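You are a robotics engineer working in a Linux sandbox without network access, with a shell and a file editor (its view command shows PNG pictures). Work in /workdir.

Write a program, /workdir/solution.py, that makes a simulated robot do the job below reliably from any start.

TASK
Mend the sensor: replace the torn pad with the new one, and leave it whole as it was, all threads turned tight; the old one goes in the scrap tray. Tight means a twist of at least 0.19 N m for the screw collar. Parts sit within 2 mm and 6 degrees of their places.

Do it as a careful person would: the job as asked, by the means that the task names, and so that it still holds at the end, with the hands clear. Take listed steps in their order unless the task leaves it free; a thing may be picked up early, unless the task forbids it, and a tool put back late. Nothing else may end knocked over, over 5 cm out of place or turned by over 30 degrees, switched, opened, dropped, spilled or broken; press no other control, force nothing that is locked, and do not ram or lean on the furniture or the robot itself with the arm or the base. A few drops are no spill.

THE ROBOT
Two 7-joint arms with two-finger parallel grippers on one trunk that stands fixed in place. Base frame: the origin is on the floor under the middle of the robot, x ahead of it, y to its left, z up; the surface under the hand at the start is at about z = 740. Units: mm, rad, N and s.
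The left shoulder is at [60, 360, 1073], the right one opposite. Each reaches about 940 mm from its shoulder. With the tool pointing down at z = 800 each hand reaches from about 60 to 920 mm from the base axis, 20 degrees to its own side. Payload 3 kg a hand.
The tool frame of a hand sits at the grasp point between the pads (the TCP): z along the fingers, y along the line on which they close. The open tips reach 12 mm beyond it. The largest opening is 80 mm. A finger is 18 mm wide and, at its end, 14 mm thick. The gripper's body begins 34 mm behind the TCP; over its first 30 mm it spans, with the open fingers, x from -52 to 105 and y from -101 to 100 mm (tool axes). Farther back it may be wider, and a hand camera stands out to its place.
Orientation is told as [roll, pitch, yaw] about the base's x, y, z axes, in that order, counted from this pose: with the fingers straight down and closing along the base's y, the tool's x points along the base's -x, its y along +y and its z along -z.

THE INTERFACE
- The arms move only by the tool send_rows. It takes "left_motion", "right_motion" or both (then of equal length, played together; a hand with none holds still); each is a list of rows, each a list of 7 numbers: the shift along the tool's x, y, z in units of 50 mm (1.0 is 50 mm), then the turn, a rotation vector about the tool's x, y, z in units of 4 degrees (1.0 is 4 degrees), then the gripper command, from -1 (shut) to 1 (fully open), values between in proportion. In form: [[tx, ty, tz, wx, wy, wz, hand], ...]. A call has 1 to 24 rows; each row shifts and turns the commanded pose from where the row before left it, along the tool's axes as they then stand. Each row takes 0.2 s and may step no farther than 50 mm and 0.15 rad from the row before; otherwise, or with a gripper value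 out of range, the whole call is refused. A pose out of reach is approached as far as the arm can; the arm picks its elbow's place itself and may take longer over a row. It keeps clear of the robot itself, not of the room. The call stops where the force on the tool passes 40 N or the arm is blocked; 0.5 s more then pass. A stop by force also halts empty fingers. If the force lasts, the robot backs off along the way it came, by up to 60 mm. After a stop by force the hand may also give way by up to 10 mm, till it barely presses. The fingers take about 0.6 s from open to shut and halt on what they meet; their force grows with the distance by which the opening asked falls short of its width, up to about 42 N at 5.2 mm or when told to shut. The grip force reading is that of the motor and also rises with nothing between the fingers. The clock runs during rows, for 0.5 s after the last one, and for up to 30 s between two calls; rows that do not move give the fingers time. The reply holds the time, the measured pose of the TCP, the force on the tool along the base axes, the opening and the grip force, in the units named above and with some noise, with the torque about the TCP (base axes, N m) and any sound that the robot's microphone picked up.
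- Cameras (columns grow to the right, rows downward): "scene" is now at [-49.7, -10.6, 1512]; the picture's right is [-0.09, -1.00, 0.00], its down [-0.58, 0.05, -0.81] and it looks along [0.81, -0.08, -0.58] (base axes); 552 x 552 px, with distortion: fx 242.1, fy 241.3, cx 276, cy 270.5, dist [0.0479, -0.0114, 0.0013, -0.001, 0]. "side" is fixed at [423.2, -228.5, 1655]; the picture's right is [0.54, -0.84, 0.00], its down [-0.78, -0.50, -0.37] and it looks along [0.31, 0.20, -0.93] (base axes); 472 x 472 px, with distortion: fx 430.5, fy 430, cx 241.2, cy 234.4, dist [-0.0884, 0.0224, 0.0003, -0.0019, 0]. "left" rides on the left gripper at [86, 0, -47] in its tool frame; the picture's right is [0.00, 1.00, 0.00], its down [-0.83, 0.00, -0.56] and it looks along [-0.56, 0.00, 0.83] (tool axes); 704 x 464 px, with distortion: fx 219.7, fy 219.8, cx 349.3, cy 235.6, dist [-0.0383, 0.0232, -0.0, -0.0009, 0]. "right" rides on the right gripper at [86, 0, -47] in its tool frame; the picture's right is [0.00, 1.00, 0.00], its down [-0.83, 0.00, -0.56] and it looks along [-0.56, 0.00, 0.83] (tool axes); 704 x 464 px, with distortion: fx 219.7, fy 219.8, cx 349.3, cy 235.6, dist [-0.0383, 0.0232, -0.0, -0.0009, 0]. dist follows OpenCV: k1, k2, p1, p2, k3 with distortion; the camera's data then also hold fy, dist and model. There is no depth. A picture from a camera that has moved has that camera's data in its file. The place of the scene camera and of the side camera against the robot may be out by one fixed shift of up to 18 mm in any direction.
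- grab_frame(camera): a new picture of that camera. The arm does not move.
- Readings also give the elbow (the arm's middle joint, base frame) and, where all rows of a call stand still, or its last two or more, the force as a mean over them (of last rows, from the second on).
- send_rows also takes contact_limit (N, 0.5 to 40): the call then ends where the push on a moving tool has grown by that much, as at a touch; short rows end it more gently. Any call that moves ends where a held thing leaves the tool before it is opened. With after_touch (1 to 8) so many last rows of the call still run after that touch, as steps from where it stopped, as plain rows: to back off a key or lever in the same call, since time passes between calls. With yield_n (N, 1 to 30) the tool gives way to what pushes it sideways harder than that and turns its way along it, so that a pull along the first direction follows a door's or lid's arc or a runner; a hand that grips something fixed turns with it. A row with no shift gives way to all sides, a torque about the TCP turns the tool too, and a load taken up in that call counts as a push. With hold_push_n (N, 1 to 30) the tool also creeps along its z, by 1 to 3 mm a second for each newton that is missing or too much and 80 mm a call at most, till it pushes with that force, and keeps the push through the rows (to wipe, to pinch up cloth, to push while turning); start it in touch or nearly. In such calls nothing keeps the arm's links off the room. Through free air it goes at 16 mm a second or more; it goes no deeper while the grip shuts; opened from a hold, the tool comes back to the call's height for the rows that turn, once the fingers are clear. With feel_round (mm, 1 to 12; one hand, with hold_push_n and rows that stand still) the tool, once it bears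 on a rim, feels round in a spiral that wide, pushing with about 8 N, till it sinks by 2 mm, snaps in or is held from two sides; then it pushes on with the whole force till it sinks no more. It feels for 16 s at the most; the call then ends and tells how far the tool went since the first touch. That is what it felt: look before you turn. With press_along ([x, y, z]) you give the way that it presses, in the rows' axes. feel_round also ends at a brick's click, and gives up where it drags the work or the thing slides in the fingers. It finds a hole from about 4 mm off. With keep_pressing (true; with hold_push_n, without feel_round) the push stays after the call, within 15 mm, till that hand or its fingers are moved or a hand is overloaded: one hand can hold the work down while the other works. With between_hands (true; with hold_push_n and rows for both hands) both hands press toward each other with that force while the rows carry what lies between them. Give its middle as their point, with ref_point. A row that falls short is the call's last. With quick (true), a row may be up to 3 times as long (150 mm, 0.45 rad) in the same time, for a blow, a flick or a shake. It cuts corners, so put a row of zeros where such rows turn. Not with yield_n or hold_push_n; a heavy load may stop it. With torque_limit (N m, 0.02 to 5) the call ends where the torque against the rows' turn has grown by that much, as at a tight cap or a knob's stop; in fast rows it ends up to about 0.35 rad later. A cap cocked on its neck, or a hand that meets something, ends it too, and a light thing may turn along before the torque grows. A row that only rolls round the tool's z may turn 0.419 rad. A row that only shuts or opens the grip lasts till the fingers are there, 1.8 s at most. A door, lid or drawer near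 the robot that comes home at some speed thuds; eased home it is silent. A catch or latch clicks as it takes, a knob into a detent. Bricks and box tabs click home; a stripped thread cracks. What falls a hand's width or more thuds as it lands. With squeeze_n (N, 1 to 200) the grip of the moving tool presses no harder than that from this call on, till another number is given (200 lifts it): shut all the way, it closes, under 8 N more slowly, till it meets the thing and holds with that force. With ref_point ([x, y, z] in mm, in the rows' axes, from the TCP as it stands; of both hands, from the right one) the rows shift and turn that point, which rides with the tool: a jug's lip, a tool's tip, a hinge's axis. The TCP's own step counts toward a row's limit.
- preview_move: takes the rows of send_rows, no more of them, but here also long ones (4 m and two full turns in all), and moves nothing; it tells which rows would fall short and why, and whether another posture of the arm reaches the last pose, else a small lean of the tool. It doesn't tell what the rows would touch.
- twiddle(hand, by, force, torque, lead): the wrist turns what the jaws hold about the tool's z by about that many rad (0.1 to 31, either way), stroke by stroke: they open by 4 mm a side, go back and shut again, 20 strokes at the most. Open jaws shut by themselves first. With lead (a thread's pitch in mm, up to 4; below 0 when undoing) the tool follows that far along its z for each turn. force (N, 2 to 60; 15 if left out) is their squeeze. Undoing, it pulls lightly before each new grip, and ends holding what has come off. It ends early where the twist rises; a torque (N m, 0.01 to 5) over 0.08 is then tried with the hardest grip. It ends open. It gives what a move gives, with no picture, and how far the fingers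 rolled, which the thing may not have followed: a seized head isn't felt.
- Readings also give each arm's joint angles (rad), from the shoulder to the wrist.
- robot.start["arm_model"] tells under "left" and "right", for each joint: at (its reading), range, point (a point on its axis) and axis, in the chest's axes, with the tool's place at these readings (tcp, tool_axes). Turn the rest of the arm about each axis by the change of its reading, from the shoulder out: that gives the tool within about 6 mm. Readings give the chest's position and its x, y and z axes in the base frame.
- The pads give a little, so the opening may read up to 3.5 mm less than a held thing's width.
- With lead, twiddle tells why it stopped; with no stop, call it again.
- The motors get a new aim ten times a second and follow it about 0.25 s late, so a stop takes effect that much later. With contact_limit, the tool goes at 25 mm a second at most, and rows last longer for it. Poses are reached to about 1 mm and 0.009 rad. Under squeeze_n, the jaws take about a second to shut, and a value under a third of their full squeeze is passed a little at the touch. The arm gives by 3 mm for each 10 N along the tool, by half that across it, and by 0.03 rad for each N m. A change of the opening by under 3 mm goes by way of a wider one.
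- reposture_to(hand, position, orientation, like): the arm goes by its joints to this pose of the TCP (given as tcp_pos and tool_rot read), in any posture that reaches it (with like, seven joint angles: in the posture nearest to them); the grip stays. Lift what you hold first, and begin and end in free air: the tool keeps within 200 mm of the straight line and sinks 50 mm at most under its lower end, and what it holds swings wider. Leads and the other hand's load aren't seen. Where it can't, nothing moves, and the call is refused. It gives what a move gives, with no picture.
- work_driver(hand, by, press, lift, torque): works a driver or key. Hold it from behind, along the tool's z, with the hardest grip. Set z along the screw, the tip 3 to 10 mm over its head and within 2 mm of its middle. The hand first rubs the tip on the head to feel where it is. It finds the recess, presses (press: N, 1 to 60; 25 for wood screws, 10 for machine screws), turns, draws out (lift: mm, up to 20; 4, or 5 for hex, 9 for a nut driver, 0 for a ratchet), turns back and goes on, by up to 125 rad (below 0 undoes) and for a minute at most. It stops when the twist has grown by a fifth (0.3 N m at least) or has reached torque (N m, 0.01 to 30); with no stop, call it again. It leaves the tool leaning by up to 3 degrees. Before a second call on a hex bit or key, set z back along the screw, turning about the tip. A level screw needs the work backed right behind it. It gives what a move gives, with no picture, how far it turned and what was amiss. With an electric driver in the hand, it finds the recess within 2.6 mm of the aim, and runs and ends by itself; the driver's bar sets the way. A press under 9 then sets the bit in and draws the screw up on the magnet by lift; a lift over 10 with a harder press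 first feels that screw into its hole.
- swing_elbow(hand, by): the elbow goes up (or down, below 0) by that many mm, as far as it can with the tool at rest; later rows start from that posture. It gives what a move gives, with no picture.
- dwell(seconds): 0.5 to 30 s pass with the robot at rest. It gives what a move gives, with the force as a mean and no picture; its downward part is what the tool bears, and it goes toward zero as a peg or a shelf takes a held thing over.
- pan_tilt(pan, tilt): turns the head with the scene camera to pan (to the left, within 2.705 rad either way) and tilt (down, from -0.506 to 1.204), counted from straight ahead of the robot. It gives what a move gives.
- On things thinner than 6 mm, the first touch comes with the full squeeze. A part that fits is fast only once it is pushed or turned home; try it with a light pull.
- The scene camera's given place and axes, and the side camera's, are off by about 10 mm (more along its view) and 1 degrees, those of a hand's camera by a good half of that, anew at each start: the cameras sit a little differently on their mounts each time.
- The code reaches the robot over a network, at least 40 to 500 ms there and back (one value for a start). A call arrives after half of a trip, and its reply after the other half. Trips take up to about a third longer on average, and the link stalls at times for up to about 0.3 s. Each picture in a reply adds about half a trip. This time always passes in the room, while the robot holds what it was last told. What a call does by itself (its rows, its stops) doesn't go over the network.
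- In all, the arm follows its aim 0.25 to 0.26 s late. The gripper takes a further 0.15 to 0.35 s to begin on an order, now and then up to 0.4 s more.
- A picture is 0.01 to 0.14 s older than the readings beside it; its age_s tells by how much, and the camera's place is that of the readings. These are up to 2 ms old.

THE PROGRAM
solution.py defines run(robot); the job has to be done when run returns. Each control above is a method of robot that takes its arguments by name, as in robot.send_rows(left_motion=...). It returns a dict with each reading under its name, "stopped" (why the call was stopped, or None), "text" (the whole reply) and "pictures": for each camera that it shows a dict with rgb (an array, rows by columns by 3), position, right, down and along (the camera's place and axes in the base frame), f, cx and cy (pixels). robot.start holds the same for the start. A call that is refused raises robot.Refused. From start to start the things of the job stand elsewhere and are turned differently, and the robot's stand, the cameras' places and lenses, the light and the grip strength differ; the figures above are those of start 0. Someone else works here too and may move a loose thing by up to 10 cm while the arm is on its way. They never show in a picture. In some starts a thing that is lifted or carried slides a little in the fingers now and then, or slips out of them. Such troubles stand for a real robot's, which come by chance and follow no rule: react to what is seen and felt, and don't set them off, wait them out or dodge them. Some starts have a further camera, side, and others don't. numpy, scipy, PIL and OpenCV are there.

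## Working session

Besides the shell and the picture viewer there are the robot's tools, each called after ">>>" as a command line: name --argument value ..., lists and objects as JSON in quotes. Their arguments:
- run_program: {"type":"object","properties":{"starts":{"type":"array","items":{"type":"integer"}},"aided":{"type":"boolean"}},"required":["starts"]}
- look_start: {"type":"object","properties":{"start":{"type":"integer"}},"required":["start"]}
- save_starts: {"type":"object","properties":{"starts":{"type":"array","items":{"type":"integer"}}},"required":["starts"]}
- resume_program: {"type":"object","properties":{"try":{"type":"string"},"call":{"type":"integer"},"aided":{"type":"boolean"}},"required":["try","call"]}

Start 0 reads:
time_s: 0.0
left_tcp_pos: [581.8, 195.0, 1056.7]
left_tool_rot: [0.0, 0.0, 0.0]
left_wrist_force: [-0.2, -0.6, 0.7]
left_wrist_torque: [-0.01, -0.01, 0.0]
left_grip_width: 79.8
left_grip_force: 0.1
left_joint angles: [0.215, 0.014, 0.093, 2.091, -0.002, 1.038, 0.307]
left_elbow: [139.5, 332.8, 1389.8]
right_tcp_pos: [540.8, -368.2, 1024.4]
right_tool_rot: [0.0, 0.0, 0.0]
right_wrist_force: [0.2, -0.2, 0.3]
right_wrist_torque: [0.01, 0.02, 0.0]
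right_grip_width: 79.8
right_grip_force: 0.1
right_joint angles: [-0.026, -0.143, 0.009, 2.361, 0.002, 0.922, -0.017]
right_elbow: [94.8, -362.4, 1398.0]
chest position: [-0.1, -0.1, 1072.9]
chest axes: [[1.0, -0.0002, 0.0], [0.0002, 1.0, 0.0], [0.0, 0.0, 1.0]]
head pan, tilt: [-0.093, 0.618]
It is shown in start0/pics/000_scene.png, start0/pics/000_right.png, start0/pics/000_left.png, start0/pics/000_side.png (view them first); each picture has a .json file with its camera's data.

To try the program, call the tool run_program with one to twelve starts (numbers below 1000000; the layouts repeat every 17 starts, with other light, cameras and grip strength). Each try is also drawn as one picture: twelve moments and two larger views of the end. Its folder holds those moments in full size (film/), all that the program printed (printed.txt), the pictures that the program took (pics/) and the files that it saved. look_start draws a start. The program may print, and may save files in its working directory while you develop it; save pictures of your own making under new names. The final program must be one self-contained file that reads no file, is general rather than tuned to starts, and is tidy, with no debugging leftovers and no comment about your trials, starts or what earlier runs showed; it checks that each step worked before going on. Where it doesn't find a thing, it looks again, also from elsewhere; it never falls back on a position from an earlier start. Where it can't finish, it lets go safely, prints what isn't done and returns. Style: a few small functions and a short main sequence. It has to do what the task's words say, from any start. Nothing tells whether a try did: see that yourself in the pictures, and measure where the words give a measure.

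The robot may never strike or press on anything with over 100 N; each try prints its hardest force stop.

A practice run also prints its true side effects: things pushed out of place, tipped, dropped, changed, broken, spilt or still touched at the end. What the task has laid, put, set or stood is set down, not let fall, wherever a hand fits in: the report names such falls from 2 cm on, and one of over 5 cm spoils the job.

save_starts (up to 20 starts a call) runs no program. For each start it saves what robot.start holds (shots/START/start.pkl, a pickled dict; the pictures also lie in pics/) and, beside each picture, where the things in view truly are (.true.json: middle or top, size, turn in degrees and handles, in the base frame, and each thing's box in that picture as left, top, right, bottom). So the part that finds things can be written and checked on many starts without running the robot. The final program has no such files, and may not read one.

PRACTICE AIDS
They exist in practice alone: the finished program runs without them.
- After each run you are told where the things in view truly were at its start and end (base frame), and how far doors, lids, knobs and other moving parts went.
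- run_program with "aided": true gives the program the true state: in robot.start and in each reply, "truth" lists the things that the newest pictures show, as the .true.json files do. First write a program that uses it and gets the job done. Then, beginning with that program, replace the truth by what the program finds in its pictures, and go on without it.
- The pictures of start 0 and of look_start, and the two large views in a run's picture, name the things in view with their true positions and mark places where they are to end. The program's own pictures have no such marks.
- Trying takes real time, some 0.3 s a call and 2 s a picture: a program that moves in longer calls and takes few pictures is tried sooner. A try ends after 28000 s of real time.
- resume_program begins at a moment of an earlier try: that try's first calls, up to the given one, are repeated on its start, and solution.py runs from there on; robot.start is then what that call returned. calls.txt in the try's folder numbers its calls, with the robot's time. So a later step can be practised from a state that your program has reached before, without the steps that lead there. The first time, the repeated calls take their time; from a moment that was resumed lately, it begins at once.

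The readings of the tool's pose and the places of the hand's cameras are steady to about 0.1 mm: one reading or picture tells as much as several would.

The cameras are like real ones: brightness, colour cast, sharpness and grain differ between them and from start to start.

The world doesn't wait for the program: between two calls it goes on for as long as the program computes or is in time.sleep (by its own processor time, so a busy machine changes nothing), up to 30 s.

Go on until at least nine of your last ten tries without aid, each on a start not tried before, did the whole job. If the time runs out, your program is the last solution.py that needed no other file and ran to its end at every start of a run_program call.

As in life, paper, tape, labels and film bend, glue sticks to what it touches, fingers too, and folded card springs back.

```bash
cd /workdir; ls -laR . | head -60; for f in start0/pics/*.json; do echo $f; cat $f; echo; done; nproc; python3 -V
```

```text
.:
total 16
drwxr-xr-x  4 agent agent 4096 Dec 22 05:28 .
drwxr-xr-x 22 root  root  4096 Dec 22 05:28 ..
drwxr-xr-x  2 agent agent 4096 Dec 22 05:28 pics
drwxr-xr-x  3 agent agent 4096 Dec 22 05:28 start0

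./pics:
total 8
drwxr-xr-x 2 agent agent 4096 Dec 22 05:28 .
drwxr-xr-x 4 agent agent 4096 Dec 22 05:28 ..

./start0:
total 12
drwxr-xr-x 3 agent agent 4096 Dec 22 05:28 .
drwxr-xr-x 4 agent agent 4096 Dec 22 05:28 ..
drwxr-xr-x 2 agent agent 4096 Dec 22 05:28 pics

./start0/pics:
total 1336
drwxr-xr-x 2 agent agent   4096 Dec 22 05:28 .
drwxr-xr-x 3 agent agent   4096 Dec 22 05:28 ..
-rw-r--r-- 1 agent agent    268 Jan  1  1970 000_left.json
-rw-r--r-- 1 agent agent 375964 Jan  1  1970 000_left.png
-rw-r--r-- 1 agent agent    271 Jan  1  1970 000_right.json
-rw-r--r-- 1 agent agent 345180 Jan  1  1970 000_right.png
-rw-r--r-- 1 agent agent    273 Jan  1  1970 000_scene.json
-rw-r--r-- 1 agent agent 334485 Jan  1  1970 000_scene.png
-rw-r--r-- 1 agent agent    273 Jan  1  1970 000_side.json
-rw-r--r-- 1 agent agent 282617 Jan  1  1970 000_side.png
start0/pics/000_left.json
{"position": [495.5, 195.3, 1105.2], "right": [0.0004, 1.0, -0.0007], "down": [0.8268, 0.0, 0.5626], "along": [0.5626, -0.0008, -0.8268], "f": 219.7, "cx": 349.3, "cy": 235.6, "fy": 219.8, "dist": [-0.0383, 0.0232, -0.0, -0.0009, 0], "model": "radial", "age_s": 0.036}
start0/pics/000_right.json
{"position": [454.1, -368.1, 1072.2], "right": [0.0003, 1.0, -0.001], "down": [0.8268, 0.0003, 0.5626], "along": [0.5626, -0.0011, -0.8268], "f": 219.7, "cx": 349.3, "cy": 235.6, "fy": 219.8, "dist": [-0.0383, 0.0232, -0.0, -0.0009, 0], "model": "radial", "age_s": 0.031}
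start0/pics/000_scene.json
{"position": [-49.7, -10.6, 1512.0], "right": [-0.0931, -0.9957, 0.0], "down": [-0.5773, 0.054, -0.8147], "along": [0.8112, -0.0759, -0.5798], "f": 242.1, "cx": 276.0, "cy": 270.5, "fy": 241.3, "dist": [0.0479, -0.0114, 0.0013, -0.001, 0], "model": "radial", "age_s": 0.04}
start0/pics/000_side.json
{"position": [423.2, -228.5, 1655.0], "right": [0.5426, -0.84, 0.0], "down": [-0.7811, -0.5045, -0.3678], "along": [0.309, 0.1996, -0.9299], "f": 430.5, "cx": 241.2, "cy": 234.4, "fy": 430.0, "dist": [-0.0884, 0.0224, 0.0003, -0.0019, 0], "model": "radial", "age_s": 0.093}
2
Python 3.13.15
```

View /workdir/start0/pics/000_scene.png

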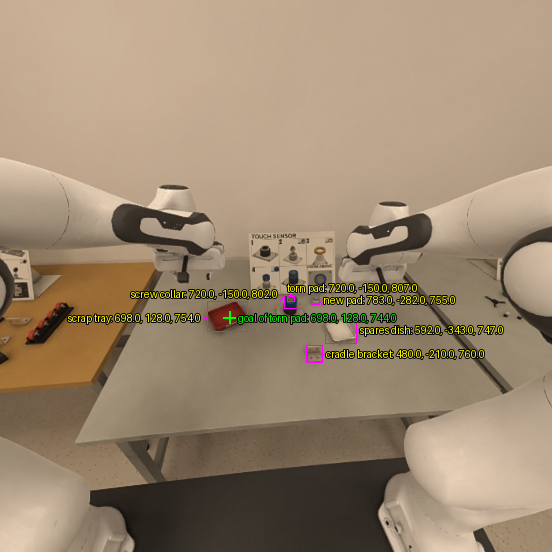

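View /workdir/start0/pics/000_right.png

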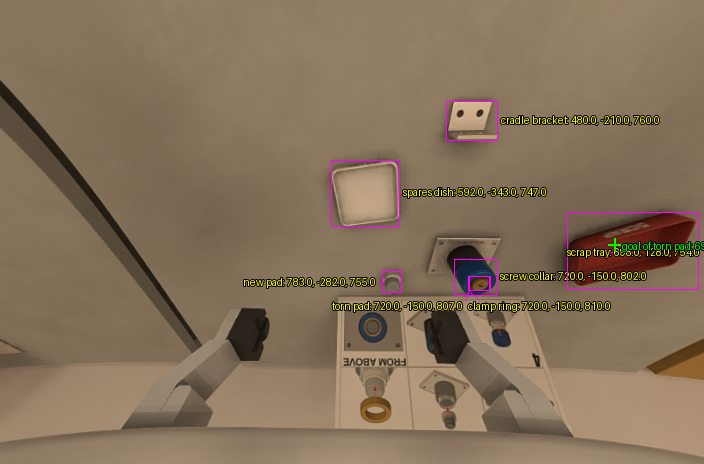

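View /workdir/start0/pics/000_left.png

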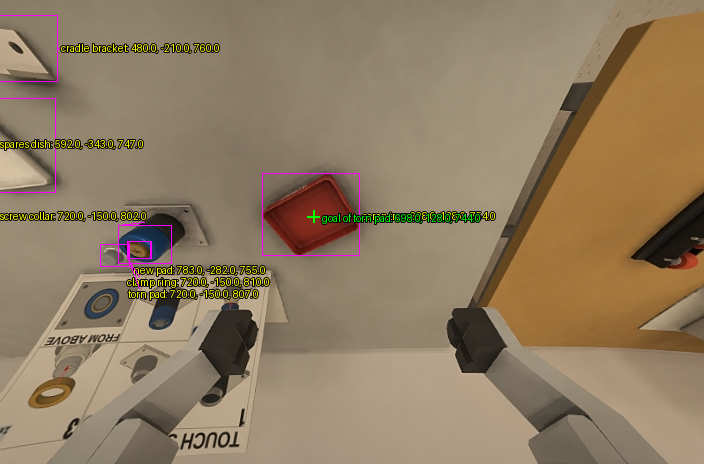

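View /workdir/start0/pics/000_side.png

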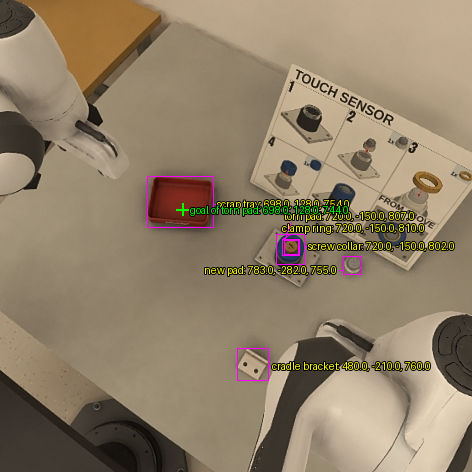

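>>> save_starts --starts '[0,1,2,3,4,5,6,7,8,9,10,11,12,13,14,15,16]'

```text
shots/0: start.pkl, pics/000_scene.true.json, pics/000_right.true.json, pics/000_left.true.json, pics/000_side.true.json
shots/1: start.pkl, pics/000_scene.true.json, pics/000_right.true.json, pics/000_left.true.json, pics/000_side.true.json
shots/2: start.pkl, pics/000_scene.true.json, pics/000_right.true.json, pics/000_left.true.json, pics/000_side.true.json
shots/3: start.pkl, pics/000_scene.true.json, pics/000_right.true.json, pics/000_left.true.json, pics/000_side.true.json
shots/4: start.pkl, pics/000_scene.true.json, pics/000_right.true.json, pics/000_left.true.json, pics/000_side.true.json
shots/5: start.pkl, pics/000_scene.true.json, pics/000_right.true.json, pics/000_left.true.json, pics/000_side.true.json
shots/6: start.pkl, pics/000_scene.true.json, pics/000_right.true.json, pics/000_left.true.json, pics/000_side.true.json
shots/7: start.pkl, pics/000_scene.true.json, pics/000_right.true.json, pics/000_left.true.json, pics/000_side.true.json
shots/8: start.pkl, pics/000_scene.true.json, pics/000_right.true.json, pics/000_left.true.json, pics/000_side.true.json
shots/9: start.pkl, pics/000_scene.true.json, pics/000_right.true.json, pics/000_left.true.json, pics/000_side.true.json
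shots/10: start.pkl, pics/000_scene.true.json, pics/000_right.true.json, pics/000_left.true.json, pics/000_side.true.json
shots/11: start.pkl, pics/000_scene.true.json, pics/000_right.true.json, pics/000_left.true.json, pics/000_side.true.json
shots/12: start.pkl, pics/000_scene.true.json, pics/000_right.true.json, pics/000_left.true.json, pics/000_side.true.json
shots/13: start.pkl, pics/000_scene.true.json, pics/000_right.true.json, pics/000_left.true.json, pics/000_side.true.json
shots/14: start.pkl, pics/000_scene.true.json, pics/000_right.true.json, pics/000_left.true.json, pics/000_side.true.json
shots/15: start.pkl, pics/000_scene.true.json, pics/000_right.true.json, pics/000_left.true.json, pics/000_side.true.json
shots/16: start.pkl, pics/000_scene.true.json, pics/000_right.true.json, pics/000_left.true.json, pics/000_side.true.json
```

```bash
cd /workdir; ls shots/0 shots/0/pics; cat shots/0/pics/000_right.true.json; echo; cat shots/0/pics/000_scene.true.json; python3 -c "
import pickle
d=pickle.load(open('shots/0/start.pkl','rb'))
for k,v in d.items():
    if k=='pictures':
        for c,p in v.items(): print(c,{kk:(vv if kk!='rgb' else vv.shape) for kk,vv in p.items()})
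    else: print(k,v)
"
```

```text
shots/0:
pics
start.pkl

shots/0/pics:
000_left.json
000_left.png
000_left.true.json
000_right.json
000_right.png
000_right.true.json
000_scene.json
000_scene.png
000_scene.true.json
000_side.json
000_side.png
000_side.true.json
{"time_s": 0.0, "things": [{"name": "new pad", "centre": [783.0, -282.0, 755.0], "size": [38.0, 38.0, 30.0], "yaw": 145.0, "tilt": 0, "foot_top_z": [740.0, 770.0], "box": [382, 271, 401, 292]}, {"name": "clamp ring", "centre": [720.0, -150.0, 810.0], "size": [45.0, 45.0, 9.0], "yaw": -90.0, "tilt": 0, "foot_top_z": [806.0, 815.0], "box": [468, 276, 490, 290]}, {"name": "screw collar", "centre": [720.0, -150.0, 802.0], "size": [58.0, 58.0, 33.0], "yaw": -90.0, "tilt": 0, "foot_top_z": [786.0, 819.0], "box": [454, 259, 496, 295]}, {"name": "torn pad", "centre": [720.0, -150.0, 807.0], "size": [38.0, 38.0, 30.0], "yaw": -90.0, "tilt": 0, "foot_top_z": [792.0, 822.0], "box": [469, 276, 489, 290]}, {"name": "scrap", "top": [698.0, 128.0, 744.0], "size": [134.0, 104.0], "yaw": -62.0}, {"name": "spares dish", "centre": [592.0, -343.0, 747.0], "size": [100.0, 100.0, 14.0], "yaw": -81.0, "tilt": 0, "foot_top_z": [740.0, 754.0], "box": [331, 160, 399, 226]}, {"name": "cradle bracket", "centre": [480.0, -210.0, 760.0], "size": [50.0, 40.0, 40.0], "yaw": 91.0, "tilt": 0, "foot_top_z": [740.0, 780.0], "box": [446, 101, 497, 140]}, {"name": "scrap tray", "centre": [698.0, 128.0, 754.0], "size": [140.0, 110.0, 28.0], "yaw": -62.0, "tilt": 0, "foot_top_z": [740.0, 768.0], "box": [567, 212, 698, 289]}]}
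{"time_s": 0.0, "things": [{"name": "new pad", "centre": [783.0, -282.0, 755.0], "size": [38.0, 38.0, 30.0], "yaw": 145.0, "tilt": 0, "foot_top_z": [740.0, 770.0], "box": [311, 295, 319, 304]}, {"name": "clamp ring", "centre": [720.0, -150.0, 810.0], "size": [45.0, 45.0, 9.0], "yaw": -90.0, "tilt": 0, "foot_top_z": [806.0, 815.0]}, {"name": "screw collar", "centre": [720.0, -150.0, 802.0], "size": [58.0, 58.0, 33.0], "yaw": -90.0, "tilt": 0, "foot_top_z": [786.0, 819.0], "box": [284, 295, 297, 308]}, {"name": "torn pad", "centre": [720.0, -150.0, 807.0], "size": [38.0, 38.0, 30.0], "yaw": -90.0, "tilt": 0, "foot_top_z": [792.0, 822.0], "box": [287, 296, 294, 301]}, {"name": "scrap", "top": [698.0, 128.0, 744.0], "size": [134.0, 104.0], "yaw": -62.0}, {"name": "spares dish", "centre": [592.0, -343.0, 747.0], "size": [100.0, 100.0, 14.0], "yaw": -81.0, "tilt": 0, "foot_top_z": [740.0, 754.0], "box": [325, 319, 356, 343]}, {"name": "cradle bracket", "centre": [480.0, -210.0, 760.0], "size": [50.0, 40.0, 40.0], "yaw": 91.0, "tilt": 0, "foot_top_z": [740.0, 780.0], "box": [306, 345, 322, 362]}, {"name": "scrap tray", "centre": [698.0, 128.0, 754.0], "size": [140.0, 110.0, 28.0], "yaw": -62.0, "tilt": 0, "foot_top_z": [740.0, 768.0], "box": [207, 301, 247, 331]}]}stopped None
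text time_s: 0.0
left_tcp_pos: [581.8, 195.0, 1056.7]
left_tool_rot: [0.0, 0.0, 0.0]
left_wrist_force: [-0.2, -0.6, 0.7]
left_wrist_torque: [-0.01, -0.01, 0.0]
left_grip_width: 79.8
left_grip_force: 0.1
left_joint angles: [0.215, 0.014, 0.093, 2.091, -0.002, 1.038, 0.307]
left_elbow: [139.5, 332.8, 1389.8]
right_tcp_pos: [540.8, -368.2, 1024.4]
right_tool_rot: [0.0, 0.0, 0.0]
right_wrist_force: [0.2, -0.2, 0.3]
right_wrist_torque: [0.01, 0.02, 0.0]
right_grip_width: 79.8
right_grip_force: 0.1
right_joint angles: [-0.026, -0.143, 0.009, 2.361, 0.002, 0.922, -0.017]
right_elbow: [94.8, -362.4, 1398.0]
chest position: [-0.1, -0.1, 1072.9]
chest axes: [[1.0, -0.0002, 0.0], [0.0002, 1.0, 0.0], [0.0, 0.0, 1.0]]
head pan, tilt: [-0.093, 0.618]
time_s 0.0
left_tcp_pos [581.8, 195.0, 1056.7]
left_tool_rot [0.0, 0.0, 0.0]
left_wrist_force [-0.2, -0.6, 0.7]
left_wrist_torque [-0.01, -0.01, 0.0]
left_grip_width 79.8
left_grip_force 0.1
left_joint angles [0.215, 0.014, 0.093, 2.091, -0.002, 1.038, 0.307]
left_elbow [139.5, 332.8, 1389.8]
right_tcp_pos [540.8, -368.2, 1024.4]
right_tool_rot [0.0, 0.0, 0.0]
right_wrist_force [0.2, -0.2, 0.3]
right_wrist_torque [0.01, 0.02, 0.0]
right_grip_width 79.8
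right_grip_force 0.1
right_joint angles [-0.026, -0.143, 0.009, 2.361, 0.002, 0.922, -0.017]
right_elbow [94.8, -362.4, 1398.0]
chest position [-0.1, -0.1, 1072.9]
chest axes [[1.0, -0.0002, 0.0], [0.0002, 1.0, 0.0], [0.0, 0.0, 1.0]]
head pan, tilt [-0.093, 0.618]
scene {'position': array([ -49.7,  -10.6, 1512. ]), 'right': array([-0.0931, -0.9957,  0.    ]), 'down': array([-0.5773,  0.054 , -0.8147]), 'along': array([ 0.8112, -0.0759, -0.5798]), 'f': 242.1, 'cx': 276.0, 'cy': 270.5, 'fy': 241.3, 'dist': array([ 0.0479, -0.0114,  0.0013, -0.001 ,  0.    ]), 'model': 'radial', 'age_s': 0.04, 'rgb': (552, 552, 3)}
right {'position': array([ 454.1, -368.1, 1072.2]), 'right': array([ 3.e-04,  1.e+00, -1.e-03]), 'down': array([8.268e-01, 3.000e-04, 5.626e-01]), 'along': array([ 0.5626, -0.0011, -0.8268]), 'f': 219.7, 'cx': 349.3, 'cy': 235.6, 'fy': 219.8, 'dist': array([-0.0383,  0.0232, -0.    , -0.0009,  0.    ]), 'model': 'radial', 'age_s': 0.031, 'rgb': (464, 704, 3)}
left {'position': array([ 495.5,  195.3, 1105.2]), 'right': array([ 4.e-04,  1.e+00, -7.e-04]), 'down': array([0.8268, 0.    , 0.5626]), 'along': array([ 5.626e-01, -8.000e-04, -8.268e-01]), 'f': 219.7, 'cx': 349.3, 'cy': 235.6, 'fy': 219.8, 'dist': array([-0.0383,  0.0232, -0.    , -0.0009,  0.    ]), 'model': 'radial', 'age_s': 0.036, 'rgb': (464, 704, 3)}
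side {'position': array([ 423.2, -228.5, 1655. ]), 'right': array([ 0.5426, -0.84  ,  0.    ]), 'down': array([-0.7811, -0.5045, -0.3678]), 'along': array([ 0.309 ,  0.1996, -0.9299]), 'f': 430.5, 'cx': 241.2, 'cy': 234.4, 'fy': 430.0, 'dist': array([-0.0884,  0.0224,  0.0003, -0.0019,  0.    ]), 'model': 'radial', 'age_s': 0.093, 'rgb': (472, 472, 3)}
arm_model {'left': {'at': [0.2145, 0.01326, 0.0918, 2.09056, -0.0014, 1.03777, 0.30683], 'range': [[-2.86234, 2.86234], [-1.72788, 1.72788], [-2.86234, 2.86234], [0.10472, 3.03687], [-2.86234, 2.86234], [-0.57596, 3.12414], [-3.64774, 2.07694]], 'point': [[60.0, 360.0, 0.0], [60.0, 360.0, 0.0], [64.1, 359.1, 316.0], [142.7, 334.2, 314.9], [498.0, 221.7, 190.8], [498.0, 221.7, 190.8], [581.9, 195.1, 83.8]], 'axis': [[0.0, 0.0, -1.0], [0.2129, 0.9771, 0.0], [-0.0129, 0.0028, -0.9999], [0.3016, 0.9534, -0.0012], [-0.821, 0.2603, 0.5081], [0.3023, 0.9532, 0.0], [-0.0001, 0.0, 1.0]], 'slides': [False, False, False, False, False, False, False], 'tcp': [581.9, 195.1, -16.2], 'tool_axes': [[-1.0, 0.0003, -0.0001], [0.0003, 1.0, 0.0], [0.0001, 0.0, -1.0]]}, 'right': {'at': [-0.02548, -0.14242, 0.0082, 2.36178, 0.0014, 0.92223, -0.01798], 'range': [[-2.86234, 2.86234], [-1.72788, 1.72788], [-2.86234, 2.86234], [0.10472, 3.03687], [-2.86234, 2.86234], [-0.57596, 3.12414], [-3.64774, 2.07694]], 'point': [[60.0, -360.0, 0.0], [60.0, -360.0, 0.0], [15.2, -358.9, 312.8], [96.8, -360.3, 324.5], [452.6, -366.6, 158.3], [452.6, -366.6, 158.3], [540.6, -368.2, 51.3]], 'axis': [[0.0, 0.0, 1.0], [0.0254, 0.9997, 0.0], [-0.1419, 0.0036, 0.9899], [0.0173, 0.9999, -0.0012], [0.7969, -0.0145, -0.604], [0.0182, 0.9998, 0.0], [0.0001, 0.0, -1.0]], 'slides': [False, False, False, False, False, False, False], 'tcp': [540.6, -368.2, -48.7], 'tool_axes':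 [[-1.0, 0.0002, -0.0001], [0.0002, 1.0, 0.0], [0.0001, 0.0, -1.0]]}}
```

```bash
cd /workdir; cat > list.py <<'E'
import json,pickle,glob,sys
for s in map(int,sys.argv[1:]):
    d=pickle.load(open(f'shots/{s}/start.pkl','rb'))
    T={}
    for f in glob.glob(f'shots/{s}/pics/*.true.json'):
        for t in json.load(open(f))['things']: T[t['name']]=t
    print(s,list(d['pictures']),d['left_tcp_pos'],d['right_tcp_pos'],d['left_tool_rot'],d['right_tool_rot'],d['head pan, tilt'],d['chest position'])
    for n in sorted(T):
        t=T[n]; print('    ',n,t.get('centre',t.get('top')),t['size'],t['yaw'],t.get('foot_top_z'))
E
python3 list.py $(seq 0 16)
python3 -c "
from PIL import Image
W=Image.new('RGB',(5*400,4*400))
for s in range(17):
    im=Image.open(f'shots/{s}/pics/000_scene.png').crop((126,150,426,450)).resize((400,400),Image.LANCZOS)
    W.paste(im,((s%5)*400,(s//5)*400))
W.save('pics/m_scene.png')
im=Image.open('shots/0/pics/000_side.png').crop((230,50,460,300)).resize((1150,1250),Image.LANCZOS).save('pics/card.png')
"
```

```text
0 ['scene', 'right', 'left', 'side'] [581.8, 195.0, 1056.7] [540.8, -368.2, 1024.4] [0.0, 0.0, 0.0] [0.0, 0.0, 0.0] [-0.093, 0.618] [-0.1, -0.1, 1072.9]
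     clamp ring [720.0, -150.0, 810.0] [45.0, 45.0, 9.0] -90.0 [806.0, 815.0]
     cradle bracket [480.0, -210.0, 760.0] [50.0, 40.0, 40.0] 91.0 [740.0, 780.0]
     new pad [783.0, -282.0, 755.0] [38.0, 38.0, 30.0] 145.0 [740.0, 770.0]
     scrap [698.0, 128.0, 744.0] [134.0, 104.0] -62.0 None
     scrap tray [698.0, 128.0, 754.0] [140.0, 110.0, 28.0] -62.0 [740.0, 768.0]
     screw collar [720.0, -150.0, 802.0] [58.0, 58.0, 33.0] -90.0 [786.0, 819.0]
     spares dish [592.0, -343.0, 747.0] [100.0, 100.0, 14.0] -81.0 [740.0, 754.0]
     torn pad [720.0, -150.0, 807.0] [38.0, 38.0, 30.0] -90.0 [792.0, 822.0]
1 ['scene', 'right', 'left', 'side'] [431.7, 307.3, 1070.8] [589.3, -138.8, 1049.7] [0.0, 0.0, 0.0] [0.0, 0.0, 0.0] [0.316, 0.956] [-0.1, 0.0, 1073.2]
     clamp ring [670.0, 50.0, 810.0] [45.0, 45.0, 9.0] -90.0 [806.0, 815.0]
     cradle bracket [430.0, -10.0, 760.0] [50.0, 40.0, 40.0] 91.0 [740.0, 780.0]
     new pad [534.0, 44.0, 755.0] [38.0, 38.0, 30.0] 128.0 [740.0, 770.0]
     scrap [586.0, 260.0, 744.0] [134.0, 104.0] -94.0 None
     scrap tray [586.0, 260.0, 754.0] [140.0, 110.0, 28.0] -94.0 [740.0, 768.0]
     screw collar [670.0, 50.0, 802.0] [58.0, 58.0, 33.0] -90.0 [786.0, 819.0]
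     spares dish [656.0, -140.0, 747.0] [100.0, 100.0, 14.0] -90.0 [740.0, 754.0]
     torn pad [670.0, 50.0, 807.0] [38.0, 38.0, 30.0] -90.0 [792.0, 822.0]
     touch sensor leaflet [928.0, 58.0, 873.0] [420.0, 193.0, 265.0] -108.0 [740.0, 1005.0]
2 ['scene', 'right', 'left', 'side'] [601.0, 256.8, 1006.0] [462.4, -223.1, 1060.9] [0.0, 0.0, 0.0] [0.0, 0.0, 0.0] [-0.089, 0.92] [-0.1, 0.2, 1072.8]
     clamp ring [770.0, -50.0, 810.0] [45.0, 45.0, 9.0] -90.0 [806.0, 815.0]
     cradle bracket [530.0, -110.0, 760.0] [50.0, 40.0, 40.0] 91.0 [740.0, 780.0]
     new pad [832.0, -226.0, 755.0] [38.0, 38.0, 30.0] 126.0 [740.0, 770.0]
     scrap [762.0, 180.0, 744.0] [134.0, 104.0] -65.0 None
     scrap tray [762.0, 180.0, 754.0] [140.0, 110.0, 28.0] -65.0 [740.0, 768.0]
     screw collar [770.0, -50.0, 802.0] [58.0, 58.0, 33.0] -90.0 [786.0, 819.0]
     spares dish [668.0, -251.0, 747.0] [100.0, 100.0, 14.0] -75.0 [740.0, 754.0]
     torn pad [770.0, -50.0, 807.0] [38.0, 38.0, 30.0] -90.0 [792.0, 822.0]
3 ['scene', 'right', 'left', 'side'] [540.6, 210.5, 1079.3] [526.7, -178.9, 1044.9] [0.0, 0.0, 0.0] [0.0, 0.0, 0.0] [0.127, 0.817] [-0.2, -0.0, 1073.1]
     clamp ring [670.0, -50.0, 810.0] [45.0, 45.0, 9.0] -90.0 [806.0, 815.0]
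     cradle bracket [430.0, -110.0, 760.0] [50.0, 40.0, 40.0] 91.0 [740.0, 780.0]
     new pad [521.0, -44.0, 755.0] [38.0, 38.0, 30.0] -67.0 [740.0, 770.0]
     scrap [671.0, 227.0, 744.0] [134.0, 104.0] -107.0 None
     scrap tray [671.0, 227.0, 754.0] [140.0, 110.0, 28.0] -107.0 [740.0, 768.0]
     screw collar [670.0, -50.0, 802.0] [58.0, 58.0, 33.0] -90.0 [786.0, 819.0]
     spares dish [688.0, -260.0, 747.0] [100.0, 100.0, 14.0] -92.0 [740.0, 754.0]
     torn pad [670.0, -50.0, 807.0] [38.0, 38.0, 30.0] -90.0 [792.0, 822.0]
4 ['scene', 'right', 'left', 'side'] [466.3, 293.9, 1055.2] [618.7, -161.8, 1076.6] [0.0, 0.0, 0.0] [0.0, 0.0, 0.0] [0.108, 0.691] [0.0, 0.0, 1073.0]
     clamp ring [670.0, 50.0, 810.0] [45.0, 45.0, 9.0] -90.0 [806.0, 815.0]
     cradle bracket [430.0, -10.0, 760.0] [50.0, 40.0, 40.0] 92.0 [740.0, 780.0]
     new pad [558.0, 93.0, 755.0] [38.0, 38.0, 30.0] -40.0 [740.0, 770.0]
     scrap [575.0, 292.0, 744.0] [134.0, 104.0] -124.0 None
     scrap tray [575.0, 292.0, 754.0] [140.0, 110.0, 28.0] -124.0 [740.0, 768.0]
     screw collar [670.0, 50.0, 802.0] [58.0, 58.0, 33.0] -90.0 [786.0, 819.0]
     spares dish [704.0, -109.0, 747.0] [100.0, 100.0, 14.0] -89.0 [740.0, 754.0]
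     torn pad [670.0, 50.0, 807.0] [38.0, 38.0, 30.0] -90.0 [792.0, 822.0]
5 ['scene', 'right', 'left', 'side'] [591.8, 40.0, 1089.5] [536.0, -382.3, 1008.5] [0.0, 0.0, 0.0] [0.0, 0.0, 0.0] [-0.176, 0.789] [-0.0, -0.1, 1073.0]
     clamp ring [720.0, -150.0, 810.0] [45.0, 45.0, 9.0] -90.0 [806.0, 815.0]
     cradle bracket [480.0, -210.0, 760.0] [50.0, 40.0, 40.0] 91.0 [740.0, 780.0]
     new pad [571.0, -419.0, 755.0] [38.0, 38.0, 30.0] -170.0 [740.0, 770.0]
     scrap [622.0, -36.0, 744.0] [134.0, 104.0] -117.0 None
     scrap tray [622.0, -36.0, 754.0] [140.0, 110.0, 28.0] -117.0 [740.0, 768.0]
     screw collar [720.0, -150.0, 802.0] [58.0, 58.0, 33.0] -90.0 [786.0, 819.0]
     spares dish [669.0, -284.0, 747.0] [100.0, 100.0, 14.0] -99.0 [740.0, 754.0]
     torn pad [720.0, -150.0, 807.0] [38.0, 38.0, 30.0] -90.0 [792.0, 822.0]
6 ['scene', 'right', 'left', 'side'] [642.2, 240.0, 1058.9] [549.4, -172.3, 1097.2] [0.0, 0.0, 0.0] [0.0, 0.0, 0.0] [0.22, 0.778] [0.1, 0.1, 1073.0]
     clamp ring [720.0, 0.0, 810.0] [45.0, 45.0, 9.0] -90.0 [806.0, 815.0]
     cradle bracket [480.0, -60.0, 760.0] [50.0, 40.0, 40.0] 91.0 [740.0, 780.0]
     new pad [791.0, -60.0, 755.0] [38.0, 38.0, 30.0] -16.0 [740.0, 770.0]
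     scrap [655.0, 165.0, 744.0] [134.0, 104.0] -104.0 None
     scrap tray [655.0, 165.0, 754.0] [140.0, 110.0, 28.0] -104.0 [740.0, 768.0]
     screw collar [720.0, 0.0, 802.0] [58.0, 58.0, 33.0] -90.0 [786.0, 819.0]
     spares dish [615.0, -193.0, 747.0] [100.0, 100.0, 14.0] -70.0 [740.0, 754.0]
     torn pad [720.0, 0.0, 807.0] [38.0, 38.0, 30.0] -90.0 [792.0, 822.0]
     touch sensor leaflet [975.0, 54.0, 873.0] [420.0, 193.0, 265.0] -80.0 [740.0, 1005.0]
7 ['scene', 'right', 'left', 'side'] [598.0, 253.8, 1039.1] [487.0, -167.1, 1092.9] [0.0, 0.0, 0.0] [0.0, 0.0, 0.0] [0.051, 0.707] [-0.2, 0.0, 1073.0]
     clamp ring [670.0, 50.0, 810.0] [45.0, 45.0, 9.0] -90.0 [806.0, 815.0]
     cradle bracket [430.0, -10.0, 760.0] [50.0, 40.0, 40.0] 91.0 [740.0, 780.0]
     new pad [774.0, -51.0, 755.0] [38.0, 38.0, 30.0] -140.0 [740.0, 770.0]
     scrap [649.0, 228.0, 744.0] [134.0, 104.0] -64.0 None
     scrap tray [649.0, 228.0, 754.0] [140.0, 110.0, 28.0] -64.0 [740.0, 768.0]
     screw collar [670.0, 50.0, 802.0] [58.0, 58.0, 33.0] -90.0 [786.0, 819.0]
     spares dish [590.0, -100.0, 747.0] [100.0, 100.0, 14.0] -105.0 [740.0, 754.0]
     torn pad [670.0, 50.0, 807.0] [38.0, 38.0, 30.0] -90.0 [792.0, 822.0]
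8 ['scene', 'right', 'left', 'side'] [541.8, 131.0, 1057.1] [542.8, -433.1, 1076.0] [0.0, 0.0, 0.0] [0.0, 0.0, 0.0] [-0.126, 0.792] [-0.0, -0.0, 1073.0]
     clamp ring [670.0, -150.0, 810.0] [45.0, 45.0, 9.0] -90.0 [806.0, 815.0]
     cradle bracket [430.0, -210.0, 760.0] [50.0, 40.0, 40.0] 91.0 [740.0, 780.0]
     new pad [722.0, -274.0, 755.0] [38.0, 38.0, 30.0] 48.0 [740.0, 770.0]
     scrap [653.0, 50.0, 744.0] [134.0, 104.0] -98.0 None
     scrap tray [653.0, 50.0, 754.0] [140.0, 110.0, 28.0] -98.0 [740.0, 768.0]
     screw collar [670.0, -150.0, 802.0] [58.0, 58.0, 33.0] -90.0 [786.0, 819.0]
     spares dish [607.0, -313.0, 747.0] [100.0, 100.0, 14.0] -90.0 [740.0, 754.0]
     torn pad [670.0, -150.0, 807.0] [38.0, 38.0, 30.0] -90.0 [792.0, 822.0]
9 ['scene', 'right', 'left', 'side'] [545.3, 127.1, 1039.3] [522.0, -342.8, 1081.6] [0.0, 0.0, 0.0] [0.0, 0.0, 0.0] [0.161, 0.661] [-0.1, -0.1, 1072.8]
     clamp ring [670.0, -100.0, 810.0] [45.0, 45.0, 9.0] -90.0 [806.0, 815.0]
     cradle bracket [430.0, -160.0, 760.0] [50.0, 40.0, 40.0] 92.0 [740.0, 780.0]
     new pad [548.0, -194.0, 755.0] [38.0, 38.0, 30.0] -25.0 [740.0, 770.0]
     scrap [651.0, 51.0, 744.0] [134.0, 104.0] -94.0 None
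     scrap tray [651.0, 51.0, 754.0] [140.0, 110.0, 28.0] -94.0 [740.0, 768.0]
     screw collar [670.0, -100.0, 802.0] [58.0, 58.0, 33.0] -90.0 [786.0, 819.0]
     spares dish [654.0, -335.0, 747.0] [100.0, 100.0, 14.0] -73.0 [740.0, 754.0]
     torn pad [670.0, -100.0, 807.0] [38.0, 38.0, 30.0] -90.0 [792.0, 822.0]
     touch sensor leaflet [882.0, -43.0, 873.0] [420.0, 193.0, 265.0] -91.0 [740.0, 1005.0]
10 ['scene', 'right', 'left', 'side'] [584.0, 158.7, 1011.0] [512.9, -352.0, 1001.4] [0.0, 0.0, 0.0] [0.0, 0.0, 0.0] [0.002, 0.77] [0.1, 0.0, 1073.0]
     clamp ring [670.0, -150.0, 810.0] [45.0, 45.0, 9.0] -90.0 [806.0, 815.0]
     cradle bracket [430.0, -210.0, 760.0] [50.0, 40.0, 40.0] 92.0 [740.0, 780.0]
     new pad [740.0, -239.0, 755.0] [38.0, 38.0, 30.0] 176.0 [740.0, 770.0]
     scrap [743.0, 48.0, 744.0] [134.0, 104.0] -77.0 None
     scrap tray [743.0, 48.0, 754.0] [140.0, 110.0, 28.0] -77.0 [740.0, 768.0]
     screw collar [670.0, -150.0, 802.0] [58.0, 58.0, 33.0] -90.0 [786.0, 819.0]
     spares dish [594.0, -321.0, 747.0] [100.0, 100.0, 14.0] -111.0 [740.0, 754.0]
     torn pad [670.0, -150.0, 807.0] [38.0, 38.0, 30.0] -90.0 [792.0, 822.0]
11 ['scene', 'right', 'left', 'side'] [644.5, 150.2, 1075.0] [445.5, -335.1, 1029.7] [0.0, 0.0, 0.0] [0.0, 0.0, 0.0] [-0.325, 0.705] [0.0, -0.0, 1072.8]
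     clamp ring [670.0, -150.0, 810.0] [45.0, 45.0, 9.0] -90.0 [806.0, 815.0]
     cradle bracket [430.0, -210.0, 760.0] [50.0, 40.0, 40.0] 92.0 [740.0, 780.0]
     new pad [540.0, -172.0, 755.0] [38.0, 38.0, 30.0] 154.0 [740.0, 770.0]
     scrap [661.0, 24.0, 744.0] [134.0, 104.0] -71.0 None
     scrap tray [661.0, 24.0, 754.0] [140.0, 110.0, 28.0] -71.0 [740.0, 768.0]
     screw collar [670.0, -150.0, 802.0] [58.0, 58.0, 33.0] -90.0 [786.0, 819.0]
     spares dish [608.0, -361.0, 747.0] [100.0, 100.0, 14.0] -110.0 [740.0, 754.0]
     torn pad [670.0, -150.0, 807.0] [38.0, 38.0, 30.0] -90.0 [792.0, 822.0]
12 ['scene', 'right', 'left', 'side'] [492.7, 327.7, 1017.3] [495.1, -162.8, 1035.5] [0.0, 0.0, 0.0] [0.0, 0.0, 0.0] [0.18, 0.7] [0.1, 0.2, 1073.1]
     clamp ring [720.0, 50.0, 810.0] [45.0, 45.0, 9.0] -90.0 [806.0, 815.0]
     cradle bracket [480.0, -10.0, 760.0] [50.0, 40.0, 40.0] 92.0 [740.0, 780.0]
     new pad [745.0, -62.0, 755.0] [38.0, 38.0, 30.0] 63.0 [740.0, 770.0]
     scrap [692.0, 321.0, 744.0] [134.0, 104.0] -91.0 None
     scrap tray [692.0, 321.0, 754.0] [140.0, 110.0, 28.0] -91.0 [740.0, 768.0]
     screw collar [720.0, 50.0, 802.0] [58.0, 58.0, 33.0] -90.0 [786.0, 819.0]
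     spares dish [624.0, -89.0, 747.0] [100.0, 100.0, 14.0] -53.0 [740.0, 754.0]
     torn pad [720.0, 50.0, 807.0] [38.0, 38.0, 30.0] -90.0 [792.0, 822.0]
13 ['scene', 'right', 'left', 'side'] [548.2, 278.4, 1052.2] [503.2, -239.1, 1075.3] [0.0, 0.0, 0.0] [0.0, 0.0, 0.0] [0.024, 0.836] [-0.1, -0.1, 1073.0]
     clamp ring [670.0, 0.0, 810.0] [45.0, 45.0, 9.0] -90.0 [806.0, 815.0]
     cradle bracket [430.0, -60.0, 760.0] [50.0, 40.0, 40.0] 91.0 [740.0, 780.0]
     new pad [770.0, -166.0, 755.0] [38.0, 38.0, 30.0] -106.0 [740.0, 770.0]
     scrap [805.0, 246.0, 744.0] [134.0, 104.0] -117.0 None
     scrap tray [805.0, 246.0, 754.0] [140.0, 110.0, 28.0] -117.0 [740.0, 768.0]
     screw collar [670.0, 0.0, 802.0] [58.0, 58.0, 33.0] -90.0 [786.0, 819.0]
     spares dish [553.0, -106.0, 747.0] [100.0, 100.0, 14.0] -110.0 [740.0, 754.0]
     torn pad [670.0, 0.0, 807.0] [38.0, 38.0, 30.0] -90.0 [792.0, 822.0]
14 ['scene', 'right', 'left', 'side'] [477.6, 193.0, 1026.6] [627.5, -200.0, 1068.9] [0.0, 0.0, 0.0] [0.0, 0.0, 0.0] [-0.012, 0.703] [-0.0, -0.1, 1073.1]
     clamp ring [670.0, 50.0, 810.0] [45.0, 45.0, 9.0] -90.0 [806.0, 815.0]
     cradle bracket [430.0, -10.0, 760.0] [50.0, 40.0, 40.0] 92.0 [740.0, 780.0]
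     new pad [673.0, -198.0, 755.0] [38.0, 38.0, 30.0] -14.0 [740.0, 770.0]
     scrap [613.0, 233.0, 744.0] [134.0, 104.0] -116.0 None
     scrap tray [613.0, 233.0, 754.0] [140.0, 110.0, 28.0] -116.0 [740.0, 768.0]
     screw collar [670.0, 50.0, 802.0] [58.0, 58.0, 33.0] -90.0 [786.0, 819.0]
     spares dish [552.0, -77.0, 747.0] [100.0, 100.0, 14.0] -73.0 [740.0, 754.0]
     torn pad [670.0, 50.0, 807.0] [38.0, 38.0, 30.0] -90.0 [792.0, 822.0]
15 ['scene', 'right', 'left', 'side'] [559.7, 333.8, 1039.9] [579.7, -208.0, 1041.5] [0.0, 0.0, 0.0] [0.0, 0.0, 0.0] [0.079, 0.935] [-0.1, -0.1, 1073.0]
     clamp ring [670.0, 0.0, 810.0] [45.0, 45.0, 9.0] -90.0 [806.0, 815.0]
     cradle bracket [430.0, -60.0, 760.0] [50.0, 40.0, 40.0] 91.0 [740.0, 780.0]
     new pad [576.0, 19.0, 755.0] [38.0, 38.0, 30.0] 106.0 [740.0, 770.0]
     scrap [686.0, 156.0, 744.0] [134.0, 104.0] -93.0 None
     scrap tray [686.0, 156.0, 754.0] [140.0, 110.0, 28.0] -93.0 [740.0, 768.0]
     screw collar [670.0, 0.0, 802.0] [58.0, 58.0, 33.0] -90.0 [786.0, 819.0]
     spares dish [734.0, -176.0, 747.0] [100.0, 100.0, 14.0] -67.0 [740.0, 754.0]
     torn pad [670.0, 0.0, 807.0] [38.0, 38.0, 30.0] -90.0 [792.0, 822.0]
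16 ['scene', 'right', 'left', 'side'] [511.1, 219.6, 1099.2] [618.2, -315.3, 1011.1] [0.0, 0.0, 0.0] [0.0, 0.0, 0.0] [0.201, 0.969] [0.1, 0.1, 1073.2]
     clamp ring [670.0, -50.0, 810.0] [45.0, 45.0, 9.0] -90.0 [806.0, 815.0]
     cradle bracket [430.0, -110.0, 760.0] [50.0, 40.0, 40.0] 91.0 [740.0, 780.0]
     new pad [777.0, -176.0, 755.0] [38.0, 38.0, 30.0] -37.0 [740.0, 770.0]
     scrap [721.0, 221.0, 744.0] [134.0, 104.0] -65.0 None
     scrap tray [721.0, 221.0, 754.0] [140.0, 110.0, 28.0] -65.0 [740.0, 768.0]
     screw collar [670.0, -50.0, 802.0] [58.0, 58.0, 33.0] -90.0 [786.0, 819.0]
     spares dish [561.0, -169.0, 747.0] [100.0, 100.0, 14.0] -79.0 [740.0, 754.0]
     torn pad [670.0, -50.0, 807.0] [38.0, 38.0, 30.0] -90.0 [792.0, 822.0]
     touch sensor leaflet [958.0, -97.0, 873.0] [420.0, 193.0, 265.0] -100.0 [740.0, 1005.0]
```

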